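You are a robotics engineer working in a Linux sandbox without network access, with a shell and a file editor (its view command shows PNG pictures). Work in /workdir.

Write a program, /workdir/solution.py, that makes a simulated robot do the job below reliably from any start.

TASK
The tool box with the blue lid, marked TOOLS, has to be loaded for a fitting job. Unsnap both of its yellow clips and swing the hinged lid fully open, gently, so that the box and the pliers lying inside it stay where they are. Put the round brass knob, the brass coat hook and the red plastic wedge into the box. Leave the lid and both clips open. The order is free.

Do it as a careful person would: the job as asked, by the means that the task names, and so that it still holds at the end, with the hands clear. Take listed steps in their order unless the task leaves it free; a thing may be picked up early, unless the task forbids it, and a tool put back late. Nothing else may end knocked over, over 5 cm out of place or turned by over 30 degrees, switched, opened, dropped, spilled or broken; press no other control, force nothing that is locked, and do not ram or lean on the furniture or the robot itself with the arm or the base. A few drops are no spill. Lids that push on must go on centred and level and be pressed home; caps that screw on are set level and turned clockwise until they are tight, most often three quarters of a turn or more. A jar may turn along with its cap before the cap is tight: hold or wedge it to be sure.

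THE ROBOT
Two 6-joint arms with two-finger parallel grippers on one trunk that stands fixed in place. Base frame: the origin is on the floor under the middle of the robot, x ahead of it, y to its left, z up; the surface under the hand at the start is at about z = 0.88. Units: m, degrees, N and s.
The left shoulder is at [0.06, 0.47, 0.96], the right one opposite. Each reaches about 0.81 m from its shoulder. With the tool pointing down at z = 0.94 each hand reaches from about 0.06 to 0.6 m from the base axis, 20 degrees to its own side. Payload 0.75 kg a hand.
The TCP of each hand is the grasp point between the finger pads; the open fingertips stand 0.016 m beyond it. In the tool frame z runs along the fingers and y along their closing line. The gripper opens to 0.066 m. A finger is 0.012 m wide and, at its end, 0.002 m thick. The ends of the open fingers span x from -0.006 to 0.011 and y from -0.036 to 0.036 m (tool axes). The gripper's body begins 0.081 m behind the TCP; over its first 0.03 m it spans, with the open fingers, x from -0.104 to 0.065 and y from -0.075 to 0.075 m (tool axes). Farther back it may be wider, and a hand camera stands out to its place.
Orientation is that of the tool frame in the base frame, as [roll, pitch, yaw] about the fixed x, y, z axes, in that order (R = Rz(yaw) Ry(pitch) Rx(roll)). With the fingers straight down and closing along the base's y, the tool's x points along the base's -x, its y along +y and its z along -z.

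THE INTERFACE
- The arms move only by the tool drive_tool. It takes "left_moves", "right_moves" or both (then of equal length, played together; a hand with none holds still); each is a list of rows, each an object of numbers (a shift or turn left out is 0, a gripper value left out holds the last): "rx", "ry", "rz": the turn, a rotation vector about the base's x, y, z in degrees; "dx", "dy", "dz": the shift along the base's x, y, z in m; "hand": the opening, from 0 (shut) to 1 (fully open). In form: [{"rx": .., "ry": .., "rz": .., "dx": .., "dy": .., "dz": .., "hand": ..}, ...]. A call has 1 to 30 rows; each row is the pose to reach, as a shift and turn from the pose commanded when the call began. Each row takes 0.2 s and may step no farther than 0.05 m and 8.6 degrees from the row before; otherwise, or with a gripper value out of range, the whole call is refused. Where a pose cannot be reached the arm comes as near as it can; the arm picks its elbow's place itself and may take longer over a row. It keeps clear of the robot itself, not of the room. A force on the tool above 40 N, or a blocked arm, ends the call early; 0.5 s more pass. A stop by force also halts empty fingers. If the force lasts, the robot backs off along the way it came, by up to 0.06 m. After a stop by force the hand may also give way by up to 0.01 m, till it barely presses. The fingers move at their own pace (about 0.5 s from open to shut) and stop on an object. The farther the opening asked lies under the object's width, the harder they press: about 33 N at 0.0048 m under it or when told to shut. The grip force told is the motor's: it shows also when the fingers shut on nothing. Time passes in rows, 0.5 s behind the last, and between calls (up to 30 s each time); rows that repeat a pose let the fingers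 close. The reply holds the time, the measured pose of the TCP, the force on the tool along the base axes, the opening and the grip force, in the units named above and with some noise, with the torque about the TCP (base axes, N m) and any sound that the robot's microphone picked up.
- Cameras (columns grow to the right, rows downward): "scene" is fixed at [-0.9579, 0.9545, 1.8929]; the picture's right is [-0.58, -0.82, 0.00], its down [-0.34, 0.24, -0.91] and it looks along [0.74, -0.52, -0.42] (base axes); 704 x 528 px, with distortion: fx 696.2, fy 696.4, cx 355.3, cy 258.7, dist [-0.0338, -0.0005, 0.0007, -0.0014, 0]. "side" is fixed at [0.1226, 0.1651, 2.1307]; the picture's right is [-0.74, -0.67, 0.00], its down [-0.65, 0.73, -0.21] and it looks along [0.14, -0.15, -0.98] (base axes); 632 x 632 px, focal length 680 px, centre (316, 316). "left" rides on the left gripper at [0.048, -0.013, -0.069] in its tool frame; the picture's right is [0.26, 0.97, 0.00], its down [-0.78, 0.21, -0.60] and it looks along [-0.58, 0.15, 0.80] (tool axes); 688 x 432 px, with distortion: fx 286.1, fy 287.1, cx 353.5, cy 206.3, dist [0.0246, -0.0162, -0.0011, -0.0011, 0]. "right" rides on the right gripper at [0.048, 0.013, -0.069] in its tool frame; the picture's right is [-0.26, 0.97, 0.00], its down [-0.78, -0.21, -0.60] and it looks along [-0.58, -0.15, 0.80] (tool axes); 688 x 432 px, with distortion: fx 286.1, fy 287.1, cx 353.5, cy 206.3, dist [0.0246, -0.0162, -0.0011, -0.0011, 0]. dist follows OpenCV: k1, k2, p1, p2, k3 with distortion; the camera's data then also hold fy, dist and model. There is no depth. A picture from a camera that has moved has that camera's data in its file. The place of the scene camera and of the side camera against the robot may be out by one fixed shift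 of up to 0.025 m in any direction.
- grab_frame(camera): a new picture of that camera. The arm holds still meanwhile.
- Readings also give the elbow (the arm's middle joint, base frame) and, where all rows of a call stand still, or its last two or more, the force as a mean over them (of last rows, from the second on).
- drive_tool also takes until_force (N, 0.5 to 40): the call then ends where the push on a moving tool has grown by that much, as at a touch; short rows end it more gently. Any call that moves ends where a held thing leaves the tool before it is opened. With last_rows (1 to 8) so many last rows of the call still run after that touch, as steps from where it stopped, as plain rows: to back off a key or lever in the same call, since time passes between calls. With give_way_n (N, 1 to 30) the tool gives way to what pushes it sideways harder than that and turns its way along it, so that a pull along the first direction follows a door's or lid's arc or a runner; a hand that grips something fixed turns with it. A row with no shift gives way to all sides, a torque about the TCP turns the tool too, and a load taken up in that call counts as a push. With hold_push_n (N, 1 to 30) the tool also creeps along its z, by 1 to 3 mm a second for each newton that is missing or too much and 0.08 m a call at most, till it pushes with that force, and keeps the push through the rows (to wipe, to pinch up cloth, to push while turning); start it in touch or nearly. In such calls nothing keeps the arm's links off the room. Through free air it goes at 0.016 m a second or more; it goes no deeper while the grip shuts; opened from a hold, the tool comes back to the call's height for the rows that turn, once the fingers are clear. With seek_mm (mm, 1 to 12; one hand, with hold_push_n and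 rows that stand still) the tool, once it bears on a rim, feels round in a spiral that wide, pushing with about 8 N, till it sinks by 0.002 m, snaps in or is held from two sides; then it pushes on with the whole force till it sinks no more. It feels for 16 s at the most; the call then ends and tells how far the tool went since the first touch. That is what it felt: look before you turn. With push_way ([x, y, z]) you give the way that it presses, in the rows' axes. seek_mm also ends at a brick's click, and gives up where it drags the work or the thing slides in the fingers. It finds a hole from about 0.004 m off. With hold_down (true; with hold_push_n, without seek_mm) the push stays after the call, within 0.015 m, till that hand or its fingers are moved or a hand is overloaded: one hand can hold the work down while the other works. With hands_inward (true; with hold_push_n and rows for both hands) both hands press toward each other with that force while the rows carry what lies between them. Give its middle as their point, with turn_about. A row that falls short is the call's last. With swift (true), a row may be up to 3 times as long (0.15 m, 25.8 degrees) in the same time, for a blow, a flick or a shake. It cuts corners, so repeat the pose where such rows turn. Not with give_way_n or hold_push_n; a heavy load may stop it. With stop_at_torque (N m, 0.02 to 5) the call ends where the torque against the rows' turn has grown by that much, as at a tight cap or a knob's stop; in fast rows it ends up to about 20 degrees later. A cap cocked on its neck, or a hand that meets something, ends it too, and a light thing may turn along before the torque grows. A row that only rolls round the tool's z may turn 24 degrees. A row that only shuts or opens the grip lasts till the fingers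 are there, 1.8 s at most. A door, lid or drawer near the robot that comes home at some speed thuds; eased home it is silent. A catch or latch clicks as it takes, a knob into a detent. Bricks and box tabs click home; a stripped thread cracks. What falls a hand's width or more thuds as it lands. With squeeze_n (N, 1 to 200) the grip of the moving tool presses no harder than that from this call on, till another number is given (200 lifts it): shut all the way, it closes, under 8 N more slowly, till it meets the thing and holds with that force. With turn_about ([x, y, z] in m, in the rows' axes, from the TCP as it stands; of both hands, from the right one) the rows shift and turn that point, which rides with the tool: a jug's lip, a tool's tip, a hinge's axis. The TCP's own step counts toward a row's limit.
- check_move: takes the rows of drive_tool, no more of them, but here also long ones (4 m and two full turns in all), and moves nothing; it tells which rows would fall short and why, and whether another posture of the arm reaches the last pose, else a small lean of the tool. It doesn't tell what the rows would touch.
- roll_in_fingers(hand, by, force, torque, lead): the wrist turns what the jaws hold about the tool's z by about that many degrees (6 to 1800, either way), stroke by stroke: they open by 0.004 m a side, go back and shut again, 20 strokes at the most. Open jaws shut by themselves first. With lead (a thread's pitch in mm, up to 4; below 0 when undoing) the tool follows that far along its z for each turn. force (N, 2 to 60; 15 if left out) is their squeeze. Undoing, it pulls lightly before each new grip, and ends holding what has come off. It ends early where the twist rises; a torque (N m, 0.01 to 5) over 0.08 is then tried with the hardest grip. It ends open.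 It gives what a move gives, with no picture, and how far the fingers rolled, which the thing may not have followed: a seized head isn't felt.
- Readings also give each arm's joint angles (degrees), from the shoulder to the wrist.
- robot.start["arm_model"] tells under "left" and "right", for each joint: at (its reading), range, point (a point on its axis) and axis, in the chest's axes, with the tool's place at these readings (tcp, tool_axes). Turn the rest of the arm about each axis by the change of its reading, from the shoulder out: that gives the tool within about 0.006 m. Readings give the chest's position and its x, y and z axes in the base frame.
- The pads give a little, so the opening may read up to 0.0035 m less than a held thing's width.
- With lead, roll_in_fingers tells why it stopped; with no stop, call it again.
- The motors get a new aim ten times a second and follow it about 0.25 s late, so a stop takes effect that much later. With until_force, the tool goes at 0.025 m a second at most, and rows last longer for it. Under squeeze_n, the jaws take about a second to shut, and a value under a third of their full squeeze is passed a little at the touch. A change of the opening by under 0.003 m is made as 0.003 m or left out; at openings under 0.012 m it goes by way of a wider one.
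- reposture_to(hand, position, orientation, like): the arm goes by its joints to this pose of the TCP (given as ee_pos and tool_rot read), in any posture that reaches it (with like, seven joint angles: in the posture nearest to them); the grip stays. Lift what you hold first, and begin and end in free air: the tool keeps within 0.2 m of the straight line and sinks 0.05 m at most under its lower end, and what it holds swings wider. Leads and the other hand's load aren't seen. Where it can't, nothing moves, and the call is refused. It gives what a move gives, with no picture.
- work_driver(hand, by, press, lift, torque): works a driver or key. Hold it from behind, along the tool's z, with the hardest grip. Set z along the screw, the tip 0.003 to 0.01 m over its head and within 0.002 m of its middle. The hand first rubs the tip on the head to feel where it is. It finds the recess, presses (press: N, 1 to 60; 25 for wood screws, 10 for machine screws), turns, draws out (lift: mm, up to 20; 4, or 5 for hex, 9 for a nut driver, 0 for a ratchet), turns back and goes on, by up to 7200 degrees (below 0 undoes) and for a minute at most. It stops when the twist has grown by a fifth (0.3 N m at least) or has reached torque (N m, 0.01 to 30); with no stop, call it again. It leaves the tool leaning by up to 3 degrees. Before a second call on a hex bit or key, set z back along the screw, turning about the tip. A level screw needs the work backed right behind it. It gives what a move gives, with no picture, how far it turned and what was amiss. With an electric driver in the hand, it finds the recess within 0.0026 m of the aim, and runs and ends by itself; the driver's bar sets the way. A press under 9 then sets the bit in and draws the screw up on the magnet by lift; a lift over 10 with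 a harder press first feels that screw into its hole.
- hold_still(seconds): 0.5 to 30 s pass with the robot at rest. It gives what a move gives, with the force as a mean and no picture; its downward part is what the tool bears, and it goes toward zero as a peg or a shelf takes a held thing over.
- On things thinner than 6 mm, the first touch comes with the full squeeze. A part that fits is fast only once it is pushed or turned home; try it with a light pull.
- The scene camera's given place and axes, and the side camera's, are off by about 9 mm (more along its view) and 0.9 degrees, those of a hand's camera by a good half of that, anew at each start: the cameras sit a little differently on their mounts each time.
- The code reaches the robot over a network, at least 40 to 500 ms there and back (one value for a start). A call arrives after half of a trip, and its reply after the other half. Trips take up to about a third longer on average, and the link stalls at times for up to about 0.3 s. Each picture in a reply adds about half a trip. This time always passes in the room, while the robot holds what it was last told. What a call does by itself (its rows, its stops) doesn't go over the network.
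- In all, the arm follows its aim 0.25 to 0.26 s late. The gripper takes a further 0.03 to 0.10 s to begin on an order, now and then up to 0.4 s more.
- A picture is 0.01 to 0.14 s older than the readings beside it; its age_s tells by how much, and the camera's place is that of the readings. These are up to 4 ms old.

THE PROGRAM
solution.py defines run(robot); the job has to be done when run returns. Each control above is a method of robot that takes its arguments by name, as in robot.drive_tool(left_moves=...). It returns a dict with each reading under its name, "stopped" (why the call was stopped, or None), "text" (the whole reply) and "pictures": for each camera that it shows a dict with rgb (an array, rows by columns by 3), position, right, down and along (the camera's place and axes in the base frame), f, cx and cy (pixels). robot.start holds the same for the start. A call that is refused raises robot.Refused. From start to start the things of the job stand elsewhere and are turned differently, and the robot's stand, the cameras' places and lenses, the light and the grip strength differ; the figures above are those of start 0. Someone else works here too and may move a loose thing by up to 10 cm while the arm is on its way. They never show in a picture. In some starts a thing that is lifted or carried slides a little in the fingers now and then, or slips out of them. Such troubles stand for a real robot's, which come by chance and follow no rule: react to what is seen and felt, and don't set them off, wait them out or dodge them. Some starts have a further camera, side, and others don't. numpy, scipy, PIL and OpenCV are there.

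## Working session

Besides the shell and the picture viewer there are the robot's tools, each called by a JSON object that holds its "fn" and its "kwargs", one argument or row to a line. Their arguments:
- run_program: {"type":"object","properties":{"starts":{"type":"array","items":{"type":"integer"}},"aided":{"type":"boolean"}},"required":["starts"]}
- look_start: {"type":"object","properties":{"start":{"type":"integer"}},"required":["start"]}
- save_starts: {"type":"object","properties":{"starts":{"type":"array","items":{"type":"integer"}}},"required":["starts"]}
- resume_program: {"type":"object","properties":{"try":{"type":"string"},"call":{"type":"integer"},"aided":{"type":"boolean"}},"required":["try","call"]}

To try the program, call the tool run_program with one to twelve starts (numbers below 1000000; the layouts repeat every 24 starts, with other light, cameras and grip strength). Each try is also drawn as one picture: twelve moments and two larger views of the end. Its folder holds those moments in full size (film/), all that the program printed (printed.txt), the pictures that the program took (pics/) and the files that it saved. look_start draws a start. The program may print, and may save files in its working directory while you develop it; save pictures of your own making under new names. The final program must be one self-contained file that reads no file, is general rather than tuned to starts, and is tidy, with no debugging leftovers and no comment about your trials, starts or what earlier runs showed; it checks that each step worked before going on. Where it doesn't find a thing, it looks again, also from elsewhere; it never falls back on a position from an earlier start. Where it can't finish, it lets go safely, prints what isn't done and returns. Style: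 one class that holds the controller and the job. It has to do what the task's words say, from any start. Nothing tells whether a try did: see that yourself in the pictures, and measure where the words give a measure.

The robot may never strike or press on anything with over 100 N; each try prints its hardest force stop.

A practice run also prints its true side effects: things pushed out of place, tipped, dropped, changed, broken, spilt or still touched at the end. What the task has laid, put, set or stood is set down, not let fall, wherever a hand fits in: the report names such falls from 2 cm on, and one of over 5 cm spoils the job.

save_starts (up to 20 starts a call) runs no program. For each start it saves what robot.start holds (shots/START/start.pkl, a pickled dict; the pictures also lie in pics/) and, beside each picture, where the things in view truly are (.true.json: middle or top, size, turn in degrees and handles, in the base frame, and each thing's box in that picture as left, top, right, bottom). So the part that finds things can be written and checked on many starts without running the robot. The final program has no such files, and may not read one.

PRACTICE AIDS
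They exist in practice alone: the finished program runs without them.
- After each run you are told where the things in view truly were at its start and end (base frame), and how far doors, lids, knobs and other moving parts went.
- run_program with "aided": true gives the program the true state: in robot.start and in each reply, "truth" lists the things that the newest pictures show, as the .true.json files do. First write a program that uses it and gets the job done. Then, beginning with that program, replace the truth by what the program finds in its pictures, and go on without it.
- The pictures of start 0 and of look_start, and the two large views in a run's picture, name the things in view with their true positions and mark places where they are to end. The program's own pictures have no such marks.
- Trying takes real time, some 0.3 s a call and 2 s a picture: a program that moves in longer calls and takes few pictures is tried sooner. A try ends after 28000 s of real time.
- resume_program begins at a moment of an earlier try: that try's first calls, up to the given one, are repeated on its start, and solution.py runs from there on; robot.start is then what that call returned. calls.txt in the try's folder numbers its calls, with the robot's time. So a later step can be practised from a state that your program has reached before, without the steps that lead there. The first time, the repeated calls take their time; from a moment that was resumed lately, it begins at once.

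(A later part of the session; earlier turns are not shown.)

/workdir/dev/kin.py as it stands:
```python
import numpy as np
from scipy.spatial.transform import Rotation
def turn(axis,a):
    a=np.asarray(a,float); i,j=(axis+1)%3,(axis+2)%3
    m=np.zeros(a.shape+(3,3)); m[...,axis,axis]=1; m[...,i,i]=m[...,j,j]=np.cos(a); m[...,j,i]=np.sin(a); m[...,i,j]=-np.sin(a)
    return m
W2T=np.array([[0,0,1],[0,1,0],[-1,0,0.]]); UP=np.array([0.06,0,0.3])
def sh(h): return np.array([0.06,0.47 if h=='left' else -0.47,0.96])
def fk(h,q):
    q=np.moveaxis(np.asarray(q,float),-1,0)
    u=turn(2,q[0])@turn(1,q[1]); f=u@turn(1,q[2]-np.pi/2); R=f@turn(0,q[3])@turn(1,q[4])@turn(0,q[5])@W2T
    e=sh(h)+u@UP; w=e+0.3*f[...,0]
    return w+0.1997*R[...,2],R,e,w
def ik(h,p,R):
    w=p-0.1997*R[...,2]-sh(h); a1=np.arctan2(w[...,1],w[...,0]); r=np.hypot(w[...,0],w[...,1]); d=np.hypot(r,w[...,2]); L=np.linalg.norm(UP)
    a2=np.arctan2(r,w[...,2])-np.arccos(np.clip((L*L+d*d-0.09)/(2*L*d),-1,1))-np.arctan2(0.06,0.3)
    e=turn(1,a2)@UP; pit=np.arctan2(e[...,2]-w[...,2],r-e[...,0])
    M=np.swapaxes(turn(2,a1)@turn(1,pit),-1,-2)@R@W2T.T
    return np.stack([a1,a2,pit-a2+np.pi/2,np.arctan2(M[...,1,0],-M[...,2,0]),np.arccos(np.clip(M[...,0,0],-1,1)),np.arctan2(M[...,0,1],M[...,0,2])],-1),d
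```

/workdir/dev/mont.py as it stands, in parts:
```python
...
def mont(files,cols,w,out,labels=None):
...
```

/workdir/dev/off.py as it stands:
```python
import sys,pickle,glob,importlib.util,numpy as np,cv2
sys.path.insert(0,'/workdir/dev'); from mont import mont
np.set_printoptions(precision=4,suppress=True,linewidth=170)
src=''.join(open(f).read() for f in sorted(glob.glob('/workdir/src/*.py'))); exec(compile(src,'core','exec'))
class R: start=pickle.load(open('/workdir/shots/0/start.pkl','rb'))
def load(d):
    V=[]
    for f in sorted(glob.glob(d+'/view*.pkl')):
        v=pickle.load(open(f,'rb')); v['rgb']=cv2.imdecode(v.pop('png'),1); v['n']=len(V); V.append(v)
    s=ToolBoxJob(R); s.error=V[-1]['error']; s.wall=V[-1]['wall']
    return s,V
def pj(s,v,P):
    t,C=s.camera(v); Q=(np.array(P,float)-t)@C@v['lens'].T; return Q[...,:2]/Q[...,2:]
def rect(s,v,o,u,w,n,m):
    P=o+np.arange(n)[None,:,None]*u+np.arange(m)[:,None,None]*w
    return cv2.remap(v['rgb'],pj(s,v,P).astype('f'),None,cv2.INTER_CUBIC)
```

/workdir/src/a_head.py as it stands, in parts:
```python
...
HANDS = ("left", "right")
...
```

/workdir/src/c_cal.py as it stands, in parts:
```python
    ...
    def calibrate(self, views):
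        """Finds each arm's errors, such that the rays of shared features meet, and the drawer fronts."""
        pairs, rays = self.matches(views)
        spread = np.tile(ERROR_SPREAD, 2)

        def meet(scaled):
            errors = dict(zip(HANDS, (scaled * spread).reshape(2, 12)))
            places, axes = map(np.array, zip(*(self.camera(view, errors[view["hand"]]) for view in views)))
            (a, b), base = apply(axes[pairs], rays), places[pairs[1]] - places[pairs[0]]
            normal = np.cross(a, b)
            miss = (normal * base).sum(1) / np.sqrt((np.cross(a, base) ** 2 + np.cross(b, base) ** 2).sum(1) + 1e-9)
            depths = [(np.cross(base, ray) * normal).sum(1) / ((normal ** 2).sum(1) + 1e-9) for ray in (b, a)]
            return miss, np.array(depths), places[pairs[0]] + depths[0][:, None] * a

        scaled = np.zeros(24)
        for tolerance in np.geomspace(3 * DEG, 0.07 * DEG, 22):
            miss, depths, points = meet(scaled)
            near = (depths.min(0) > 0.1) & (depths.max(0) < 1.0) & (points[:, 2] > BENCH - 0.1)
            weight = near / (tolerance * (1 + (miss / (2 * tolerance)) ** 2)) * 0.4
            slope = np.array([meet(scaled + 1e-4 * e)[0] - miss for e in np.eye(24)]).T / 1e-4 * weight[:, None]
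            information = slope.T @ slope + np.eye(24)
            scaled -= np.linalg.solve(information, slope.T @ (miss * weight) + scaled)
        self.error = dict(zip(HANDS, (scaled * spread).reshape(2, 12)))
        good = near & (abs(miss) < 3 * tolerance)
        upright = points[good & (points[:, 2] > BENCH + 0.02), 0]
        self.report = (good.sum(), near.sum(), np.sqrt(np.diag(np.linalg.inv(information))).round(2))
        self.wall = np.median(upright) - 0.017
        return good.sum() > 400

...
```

{"fn": "run_program", "kwargs": {
  "starts": [10,8],
  "aided": true
}}

```text
start 10: the program ran to its end; ended at 192 s after 118 calls; force stops 0; side effects: none; picture: runs/010_start10/film.png
truly, at the start (base frame, m): tool box left latch middle [0.386, -0.08, 1.006], turned to 0.0 degrees (shut 0.0, open 90.0); tool box right latch middle [0.386, -0.32, 1.006], turned to 0.0 degrees (shut 0.0, open 90.0); tool box lid middle [0.503, -0.2, 1.048], turned to -0.0 degrees (shut 0.0, open 100.0); cabinet knob middle [0.441, -0.534, 0.892], turned -91.0 degrees; tool box middle [0.505, -0.2, 0.96], turned -90.0 degrees; coat hook middle [0.351, 0.111, 0.887], turned 25.0 degrees; levelling wedge middle [0.592, -0.609, 0.887], turned 78.0 degrees; screw cup middle [0.465, 0.36, 0.92], turned -90.0 degrees; parts cup middle [0.42, -0.76, 0.92], turned -90.0 degrees; large shelf pin middle [0.665, -0.346, 1.324], turned 97.0 degrees; small angle bracket drawer middle [0.717, -0.486, 1.1], slid to 0.0 (shut 0.0, open 0.111); tiny wire connector drawer middle [0.717, 0.374, 1.202], slid to 0.0 (shut 0.0, open 0.111); tiny metric fluted dowel drawer middle [0.717, 0.374, 1.1], slid to 0.0 (shut 0.0, open 0.111); small metric wall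 anchor drawer middle [0.717, -0.486, 1.034], slid to -0.0 (shut 0.0, open 0.111); large angle bracket drawer middle [0.717, -0.582, 1.1], slid to 0.0 (shut 0.0, open 0.111); large inch fluted dowel drawer middle [0.717, -0.344, 1.202], slid to -0.0 (shut 0.0, open 0.111)
truly, at the end (base frame, m): tool box left latch middle [0.387, -0.073, 1.0], turned to 90.0 degrees (shut 0.0, open 90.0); tool box right latch middle [0.387, -0.325, 1.0], turned to 90.0 degrees (shut 0.0, open 90.0); tool box lid middle [0.618, -0.199, 1.146], turned to 90.0 degrees (shut 0.0, open 100.0); cabinet knob middle [0.441, -0.534, 0.892], turned -91.0 degrees; tool box middle [0.506, -0.199, 0.96], turned -90.0 degrees; coat hook middle [0.351, 0.111, 0.887], turned 25.0 degrees; levelling wedge middle [0.592, -0.609, 0.887], turned 78.0 degrees; screw cup middle [0.465, 0.36, 0.92], turned -90.0 degrees; parts cup middle [0.42, -0.76, 0.92], turned -90.0 degrees; large shelf pin middle [0.665, -0.346, 1.324], turned 97.0 degrees; small angle bracket drawer middle [0.717, -0.486, 1.1], slid to 0.0 (shut 0.0, open 0.111); tiny wire connector drawer middle [0.717, 0.374, 1.202], slid to 0.0 (shut 0.0, open 0.111); tiny metric fluted dowel drawer middle [0.717, 0.374, 1.1], slid to 0.0 (shut 0.0, open 0.111); small metric wall anchor drawer middle [0.717, -0.486, 1.034], slid to -0.0 (shut 0.0, open 0.111); large angle bracket drawer middle [0.717, -0.582, 1.1], slid to 0.0 (shut 0.0, open 0.111); large inch fluted dowel drawer middle [0.717, -0.344, 1.202], slid to -0.0 (shut 0.0, open 0.111)
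truly, parts that move: tool box left latch turns from 0 (shut) to 90 (open) degrees: 0 at the start, 0 to 90 on the way, 90 at the end; tool box right latch turns from 0 (shut) to 90 (open) degrees: 0 at the start, 0 to 90 on the way, 90 at the end; tool box lid turns from 0 (shut) to 100 (open) degrees: -0 at the start, -0 to 90 on the way, 90 at the end; small angle bracket drawer slides from 0 (shut) to 111 (open) mm: 0 at the start, 0 to 0 on the way, 0 at the end; tiny wire connector drawer slides from 0 (shut) to 111 (open) mm: 0 at the start, 0 to 0 on the way, 0 at the end; tiny metric fluted dowel drawer slides from 0 (shut) to 111 (open) mm: 0 at the start, 0 to 0 on the way, 0 at the end; small metric wall anchor drawer slides from 0 (shut) to 111 (open) mm: -0 at the start, -0 to -0 on the way, -0 at the end; large angle bracket drawer slides from 0 (shut) to 111 (open) mm: 0 at the start, 0 to 0 on the way, 0 at the end
71078651338), 1), (-99, np.float64(0.021779999999999966), -1)] [[  68.   -7.  159. -110.   80.  -26.]
 [  68.   -7.  159. -110.   80.   74.]]
clip r t 124.5 p [ 0.3538 -0.3195  1.0001] F [-8.4, -8.0, 4.5] w 0.035
clip r t 125.6 p [ 0.3654 -0.3191  0.9992] F [-8.5, -6.9, 2.3] w 0.035 [ 0.367 -0.319  1.   ]
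clip r t 126.7 p [ 0.3657 -0.3177  0.9983] F [-8.4, -7.6, -0.3] w 0.0058
clip r t 128.6 p [ 0.3667 -0.3155  0.9991] F [-5.0, 1.9, 2.4] w 0.0058 [-0.07, 0.09, -0.38]
clip r t 131.2 p [ 0.3679 -0.3144  1.0032] F [-1.2, -3.1, 10.4] w 0.0072 [-0.7, 0.53, 0.1]
clip r t 136.4 p [ 0.3059 -0.3183  1.0019] F [2.5, 8.4, -7.0] w 0.066 [[0.506, -0.199], -90.0, 90.0, 90.0, -0.0]
[(-99, -0.013, 0, 1), (23, -0.013, 0, -1), (-99, -0.014, 10, 1), (8, -0.014, 10, -1), (-99, -0.015, 20, 1), (-7, -0.016, 20, -1), (-99, -0.016, 30, 1), (-99, -0.017, 30, -1), (-99, -0.017, 40, 1), (-99, -0.018, 40, -1)]
yaw 0.0 -1
lid r t 151.1 p [ 0.3774 -0.1977  1.0184] F [-3.2, -11.4, 2.6] w 0.03 (np.float64(-0.06794970530622775), np.float64(0.21662878784890224))
lid r t 152.6 p [ 0.3779 -0.1986  1.0438] F [-3.6, 0.9, -14.6] w 0.0296 5 2.8 0.217 
lid r t 153.9 p [ 0.3827 -0.1984  1.0721] F [-5.9, 0.2, -12.5] w 0.0297 12 10.4 0.2167 
lid r t 155.2 p [ 0.3921 -0.1973  1.1009] F [-5.5, -0.7, -12.1] w 0.0297 20 18.4 0.2161 
lid r t 156.7 p [ 0.4101 -0.1968  1.134 ] F [-4.0, 1.5, -12.5] w 0.0297 30 28.5 0.2142 
lid r t 158.1 p [ 0.4321 -0.1968  1.1631] F [-4.4, -0.2, -7.4] w 0.0297 40 38.2 0.2133 [[0.506, -0.199], -90.0, 90.0, 90.0, 38.5]
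lid r t 159.8 p [ 0.4605 -0.1975  1.1928] F [-11.7, -10.5, -6.8] w 0.0297 50 49.2 0.2152 
lid r t 161.3 p [ 0.4913 -0.1977  1.214 ] F [-13.8, -10.5, -8.3] w 0.0297 60 59.2 0.2158 
lid r t 162.8 p [ 0.525  -0.198   1.2319] F [-13.9, -10.6, -7.5] w 0.0298 70 69.3 0.219 [[0.506, -0.199], -90.0, 90.0, 90.0, 69.6]
lid r t 164.3 p [ 0.5592 -0.1984  1.2422] F [-14.9, -9.6, -7.8] w 0.0301 80 79.7 0.2209 
lid r t 165.3 p [ 0.5638 -0.1984  1.2429] F [-15.4, -9.9, -8.7] w 0.0301 81.15932994904682 81.1 0.2209 
lid r t 166.4 p [ 0.5834 -0.1984  1.245 ] F [-16.0, -10.5, -7.6] w 0.03 87.15932994904682 86.9 0.2212 
lid r t 167.5 p [ 0.5943 -0.1982  1.2457] F [-31.0, -15.9, -11.0] w 0.0306 91.15932994904682 90.1 0.2216 [[0.506, -0.199], -90.0, 90.0, 90.0, 90.0]
lid r t 170.9 p [ 0.5354 -0.1944  1.2448] F [13.3, 12.3, 5.3] w 0.066 [[0.506, -0.199], -90.0, 90.0, 90.0, 90.0]
[[0.506, -0.199], -90.0, 90.0, 90.0, 90.0] [('pliers', [0.498, -0.2, 0.893], [0.173, 0.04, 0.016], -90.0)]

start 8: the program ran to its end; ended at 191 s after 120 calls; force stops 0; side effects: none; picture: runs/010_start8/film.png
truly, at the start (base frame, m): tool box left latch middle [0.232, 0.07, 1.006], turned to 0.0 degrees (shut 0.0, open 90.0); tool box right latch middle [0.232, -0.17, 1.006], turned to 0.0 degrees (shut 0.0, open 90.0); tool box lid middle [0.349, -0.05, 1.048], turned to -0.0 degrees (shut 0.0, open 100.0); cabinet knob middle [0.282, -0.353, 0.892], turned 7.0 degrees; tool box middle [0.351, -0.05, 0.96], turned -90.0 degrees; coat hook middle [0.327, 0.326, 0.887], turned 19.0 degrees; levelling wedge middle [0.46, -0.4, 0.887], turned 56.0 degrees; screw cup middle [0.311, 0.51, 0.92], turned -90.0 degrees; parts cup middle [0.37, -0.61, 0.92], turned -90.0 degrees;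 large angle bracket middle [0.635, -0.415, 1.102], turned 9.0 degrees; small wire connector drawer middle [0.667, 0.428, 1.202], slid to 0.0 (shut 0.0, open 0.111); tiny wire connector drawer middle [0.667, 0.524, 1.202], slid to 0.0 (shut 0.0, open 0.111); large angle bracket drawer middle [0.667, -0.432, 1.1], slid to 0.0 (shut 0.0, open 0.111); small metric fluted dowel drawer middle [0.667, 0.428, 1.1], slid to 0.0 (shut 0.0, open 0.111); tiny metric fluted dowel drawer middle [0.667, 0.524, 1.1], slid to 0.0 (shut 0.0, open 0.111); small metric wire connector drawer middle [0.667, -0.528, 1.1], slid to 0.0 (shut 0.0, open 0.111)
truly, at the end (base frame, m): tool box left latch middle [0.232, 0.077, 1.0], turned to 90.0 degrees (shut 0.0, open 90.0); tool box right latch middle [0.232, -0.175, 1.0], turned to 90.0 degrees (shut 0.0, open 90.0); tool box lid middle [0.479, -0.05, 1.143], turned to 99.0 degrees (shut 0.0, open 100.0); cabinet knob middle [0.282, -0.353, 0.892], turned 7.0 degrees; tool box middle [0.351, -0.049, 0.96], turned -90.0 degrees; coat hook middle [0.327, 0.326, 0.887], turned 19.0 degrees; levelling wedge middle [0.46, -0.4, 0.887], turned 56.0 degrees; pliers middle [0.343, -0.05, 0.893], turned -90.0 degrees; screw cup middle [0.311, 0.51, 0.92], turned -90.0 degrees; parts cup middle [0.37, -0.61, 0.92], turned -90.0 degrees; large angle bracket middle [0.635, -0.415, 1.102], turned 9.0 degrees; large angle bracket drawer middle [0.667, -0.432, 1.1], slid to 0.0 (shut 0.0, open 0.111); small metric wire connector drawer middle [0.667, -0.528, 1.1], slid to 0.0 (shut 0.0, open 0.111); small wire connector drawer middle [0.667, 0.428, 1.202], slid to 0.0 (shut 0.0, open 0.111); tiny wire connector drawer middle [0.667, 0.524, 1.202],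 slid to 0.0 (shut 0.0, open 0.111); small metric fluted dowel drawer middle [0.667, 0.428, 1.1], slid to 0.0 (shut 0.0, open 0.111)
truly, parts that move: tool box left latch turns from 0 (shut) to 90 (open) degrees: 0 at the start, 0 to 90 on the way, 90 at the end; tool box right latch turns from 0 (shut) to 90 (open) degrees: 0 at the start, 0 to 90 on the way, 90 at the end; tool box lid turns from 0 (shut) to 100 (open) degrees: -0 at the start, -0 to 99 on the way, 99 at the end; small wire connector drawer slides from 0 (shut) to 111 (open) mm: 0 at the start, 0 to 0 on the way, 0 at the end; tiny wire connector drawer slides from 0 (shut) to 111 (open) mm: 0 at the start, 0 to 0 on the way, 0 at the end; large angle bracket drawer slides from 0 (shut) to 111 (open) mm: 0 at the start, 0 to 0 on the way, 0 at the end; small metric fluted dowel drawer slides from 0 (shut) to 111 (open) mm: 0 at the start, 0 to 0 on the way, 0 at the end; tiny metric fluted dowel drawer slides from 0 (shut) to 111 (open) mm: 0 at the start, 0 to 0 on the way, 0 at the end
0.049], -90.0, 90.0, 0.0, -0.0]
[(np.float64(19.699381446830863), np.float64(0.010871771078651227), 1), (-99, np.float64(0.021779999999999966), -1)] [[107.  14. 128. -76. 100. -37.]
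 [107.  14. 128. -76. 100.  63.]]
clip r t 115.8 p [ 0.1986 -0.1709  0.9982] F [-3.4, 9.7, -7.0] w 0.035
clip r t 118.6 p [ 0.2134 -0.169   0.9995] F [-4.2, 10.8, -7.6] w 0.035 [ 0.213 -0.169  1.   ]
clip r t 119.6 p [ 0.2143 -0.1688  1.0003] F [-2.9, 4.8, -1.5] w 0.0058
clip r t 121.5 p [ 0.2143 -0.1688  0.9997] F [1.6, 7.9, -3.7] w 0.0058 [-0.05, -0.02, -0.03]
clip r t 124.0 p [ 0.2146 -0.1691  1.0009] F [2.8, 7.1, -0.7] w 0.0074 [-0.58, -0.01, 0.15]
clip r t 128.8 p [ 0.1505 -0.1704  1.0009] F [5.5, -8.1, 3.6] w 0.066 [[0.35, -0.05], -90.0, 90.0, 90.0, -0.0]
[(-99, 0.012, 0, 1), (21, 0.012, 0, -1), (-99, 0.011, 10, 1), (28, 0.011, 10, -1), (-12, 0.011, 20, 1), (23, 0.01, 20, -1), (-8, 0.01, 30, 1), (8, 0.009, 30, -1), (-7, -0.006, 40, 1), (-7, -0.001, 40, -1)]
yaw 0.0 -1
lid r t 147.6 p [ 0.2218 -0.05    1.0188] F [0.1, 0.6, -8.0] w 0.03 (np.float64(-0.06567213064092961), np.float64(0.21626081100441866))
lid r t 148.9 p [ 0.222  -0.0496  1.0443] F [-0.9, 0.4, -11.6] w 0.0295 5 2.9 0.217 
lid r t 150.1 p [ 0.2261 -0.0494  1.0686] F [-4.2, -1.9, -9.5] w 0.0296 12 9.5 0.2165 
lid r t 151.4 p [ 0.2343 -0.0486  1.097 ] F [-3.5, 0.9, -11.6] w 0.0296 20 17.3 0.2163 
lid r t 152.8 p [ 0.2515 -0.0468  1.1312] F [-4.2, 1.0, -9.7] w 0.0298 30 27.4 0.215 
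lid r t 154.3 p [ 0.2743 -0.0462  1.1632] F [-3.7, 1.0, -8.8] w 0.0298 40 37.9 0.2147 [[0.351, -0.049], -90.0, 90.0, 90.0, 38.2]
lid r t 156.0 p [ 0.3035 -0.0441  1.1881] F [-3.6, 2.8, -9.0] w 0.0298 50 48.2 0.2119 
lid r t 157.2 p [ 0.3347 -0.0458  1.2112] F [-4.8, -11.0, -7.0] w 0.0298 60 58.7 0.2136 
lid r t 158.7 p [ 0.3683 -0.0479  1.2319] F [-6.7, -15.8, -7.7] w 0.0298 70 69.1 0.2191 [[0.351, -0.049], -90.0, 90.0, 90.0, 68.7]
lid r t 160.2 p [ 0.4025 -0.0481  1.242 ] F [-8.9, -17.1, -7.7] w 0.0301 80 79.5 0.2207 
lid r t 161.4 p [ 0.4358 -0.0488  1.2453] F [-9.7, -15.2, -6.8] w 0.03 90 89.4 0.2211 
lid r t 162.5 p [ 0.4577 -0.0489  1.2449] F [-9.8, -16.7, -8.0] w 0.03 96 95.8 0.2216 
lid r t 163.5 p [ 0.4719 -0.0488  1.2428] F [-10.3, -17.6, -7.1] w 0.03 100 100.0 0.2212 [[0.351, -0.049], -90.0, 90.0, 90.0, 98.9]
lid r t 166.7 p [ 0.4116 -0.0423  1.2386] F [5.9, 12.7, 1.8] w 0.066 [[0.351, -0.049], -90.0, 90.0, 90.0, 99.0]
[[0.351, -0.049], -90.0, 90.0, 90.0, 99.0] [('pliers', [0.343, -0.05, 0.893], [0.173, 0.04, 0.016], -90.0)]
```

```bash
cd /workdir; head -5 runs/010_start10/printed.txt runs/010_start8/printed.txt | cut -c1-200; python3 dev/fric2.py runs/010_start10 runs/010_start8; cat > dev/t2.py <<'E'
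from off import *
ims=[];lab=[]
for d in sys.argv[2:]:
    s,V=load(d)
    for v in V:
        if v['tag']==sys.argv[1]: ims.append(v['rgb'][...,::-1].copy()); lab.append(str(v['n']))
mont(ims,3,480,'dev/m1.png',lab)
E
python3 dev/t2.py inside runs/010_start10 runs/010_start8
```

```text
==> runs/010_start10/printed.txt <==
cal (np.int64(1429), np.int64(3952)) wall 0.6306332983868884
[0.11 0.15 0.14 0.01 0.01 0.23 0.09 0.12 0.07 0.12 0.1  0.97 0.14 0.1  0.09 0.01 0.01 0.23 0.06 0.1  0.05 0.07 0.07 0.97]
left [ 1.29 -0.35  0.37 -3.27 -0.9   0.83] [-4.  -3.9 -0.5] [-0.2  -0.02  0.12]
right [-0.52 -0.32 -0.38  1.55  0.1   3.06] [ 3.8 -3.4  1.7] [ 0.15 -0.5   0.25]
coat hook l t 46.0 p [0.3382 0.114  0.9702] F [-11.2, 15.4, -3.2] w 0.066 True

==> runs/010_start8/printed.txt <==
cal (np.int64(1333), np.int64(3711)) wall 0.5843157780738276
[0.11 0.09 0.09 0.01 0.01 0.23 0.07 0.1  0.05 0.07 0.09 0.97 0.1  0.1  0.1  0.01 0.01 0.23 0.07 0.11 0.06 0.1  0.1  0.97]
left [-0.35  0.16 -0.06 -0.06 -1.79 -1.53] [ 5.1 -5.   1.4] [-0.11  0.63 -0.06]
right [-0.5   0.07 -0.31  1.03 -0.43  4.75] [ 0.5  2.6 -3.2] [-0.08 -0.26  0.25]
coat hook l t 44.1 p [0.3167 0.3316 0.9693] F [2.3, -0.4, 6.4] w 0.066 True
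0_start10 l  0.30  0.00 (0.16/0.34) |  0.78 -0.17 (0.28/0.85) |  0.43 -0.05 (0.60/0.74) |  0.36 -0.56 (0.24/0.68) |  0.22 -0.21 (0.30/0.38) |  0.26  0.52 (0.31/0.41)
0_start10 r  0.24  0.00 (0.28/0.37) |  0.90 -0.09 (0.30/0.85) |  0.65 -0.21 (0.59/0.87) |  0.50  0.20 (0.65/0.84) |  0.24 -0.81 (0.55/0.61) |  0.10 -23.19 (0.91/1.22)
10_start8 l  0.29  0.00 (0.40/0.51) |  0.74 -0.14 (0.24/0.68) |  0.51 -0.07 (0.23/0.55) |  0.37 -0.46 (0.27/0.63) |  0.32 -0.43 (0.21/0.40) |  0.18 -3.48 (0.33/0.39)
10_start8 r  0.35  0.00 (0.36/0.50) |  0.88 -0.16 (0.32/0.93) |  0.56 -0.08 (0.42/0.68) |  0.45 -0.47 (0.33/0.70) |  0.01 -0.16 (0.28/0.29) | -0.17 -39.54 (1.15/1.71)
```

View /workdir/dev/m1.png

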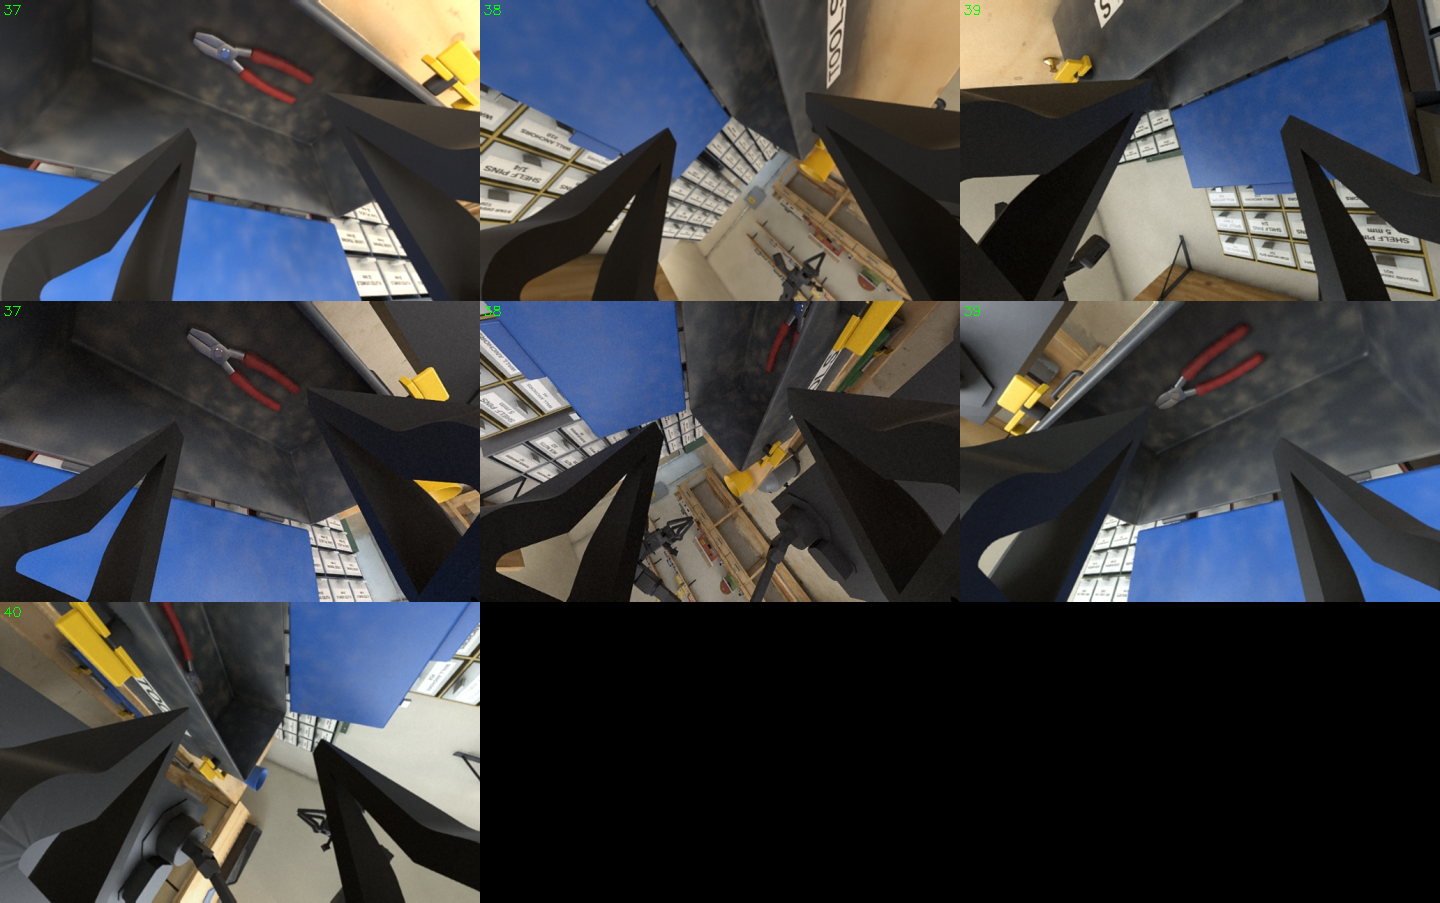

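```bash
cd /workdir; sed -i 's/np.median(upright) - 0.017/np.median(upright) - 0.024/' src/c_cal.py; cat src/a_head.py src/b_arm.py src/c_cal.py dev/rec.py dev/exp1.py > solution.py; cat > dev/t3.py <<'E'
from off import *
ims=[];lab=[]
for i in range(40):
    p=pickle.load(open(f'/workdir/shots/{i}/start.pkl','rb'))['pictures']
    ims.append(np.vstack([p[h]['rgb'][:230,:,::-1] for h in HANDS])); lab.append(str(i))
mont(ims,8,190,'dev/m1.png',lab)
E
python3 dev/t3.py
```

```text
(no output)
```

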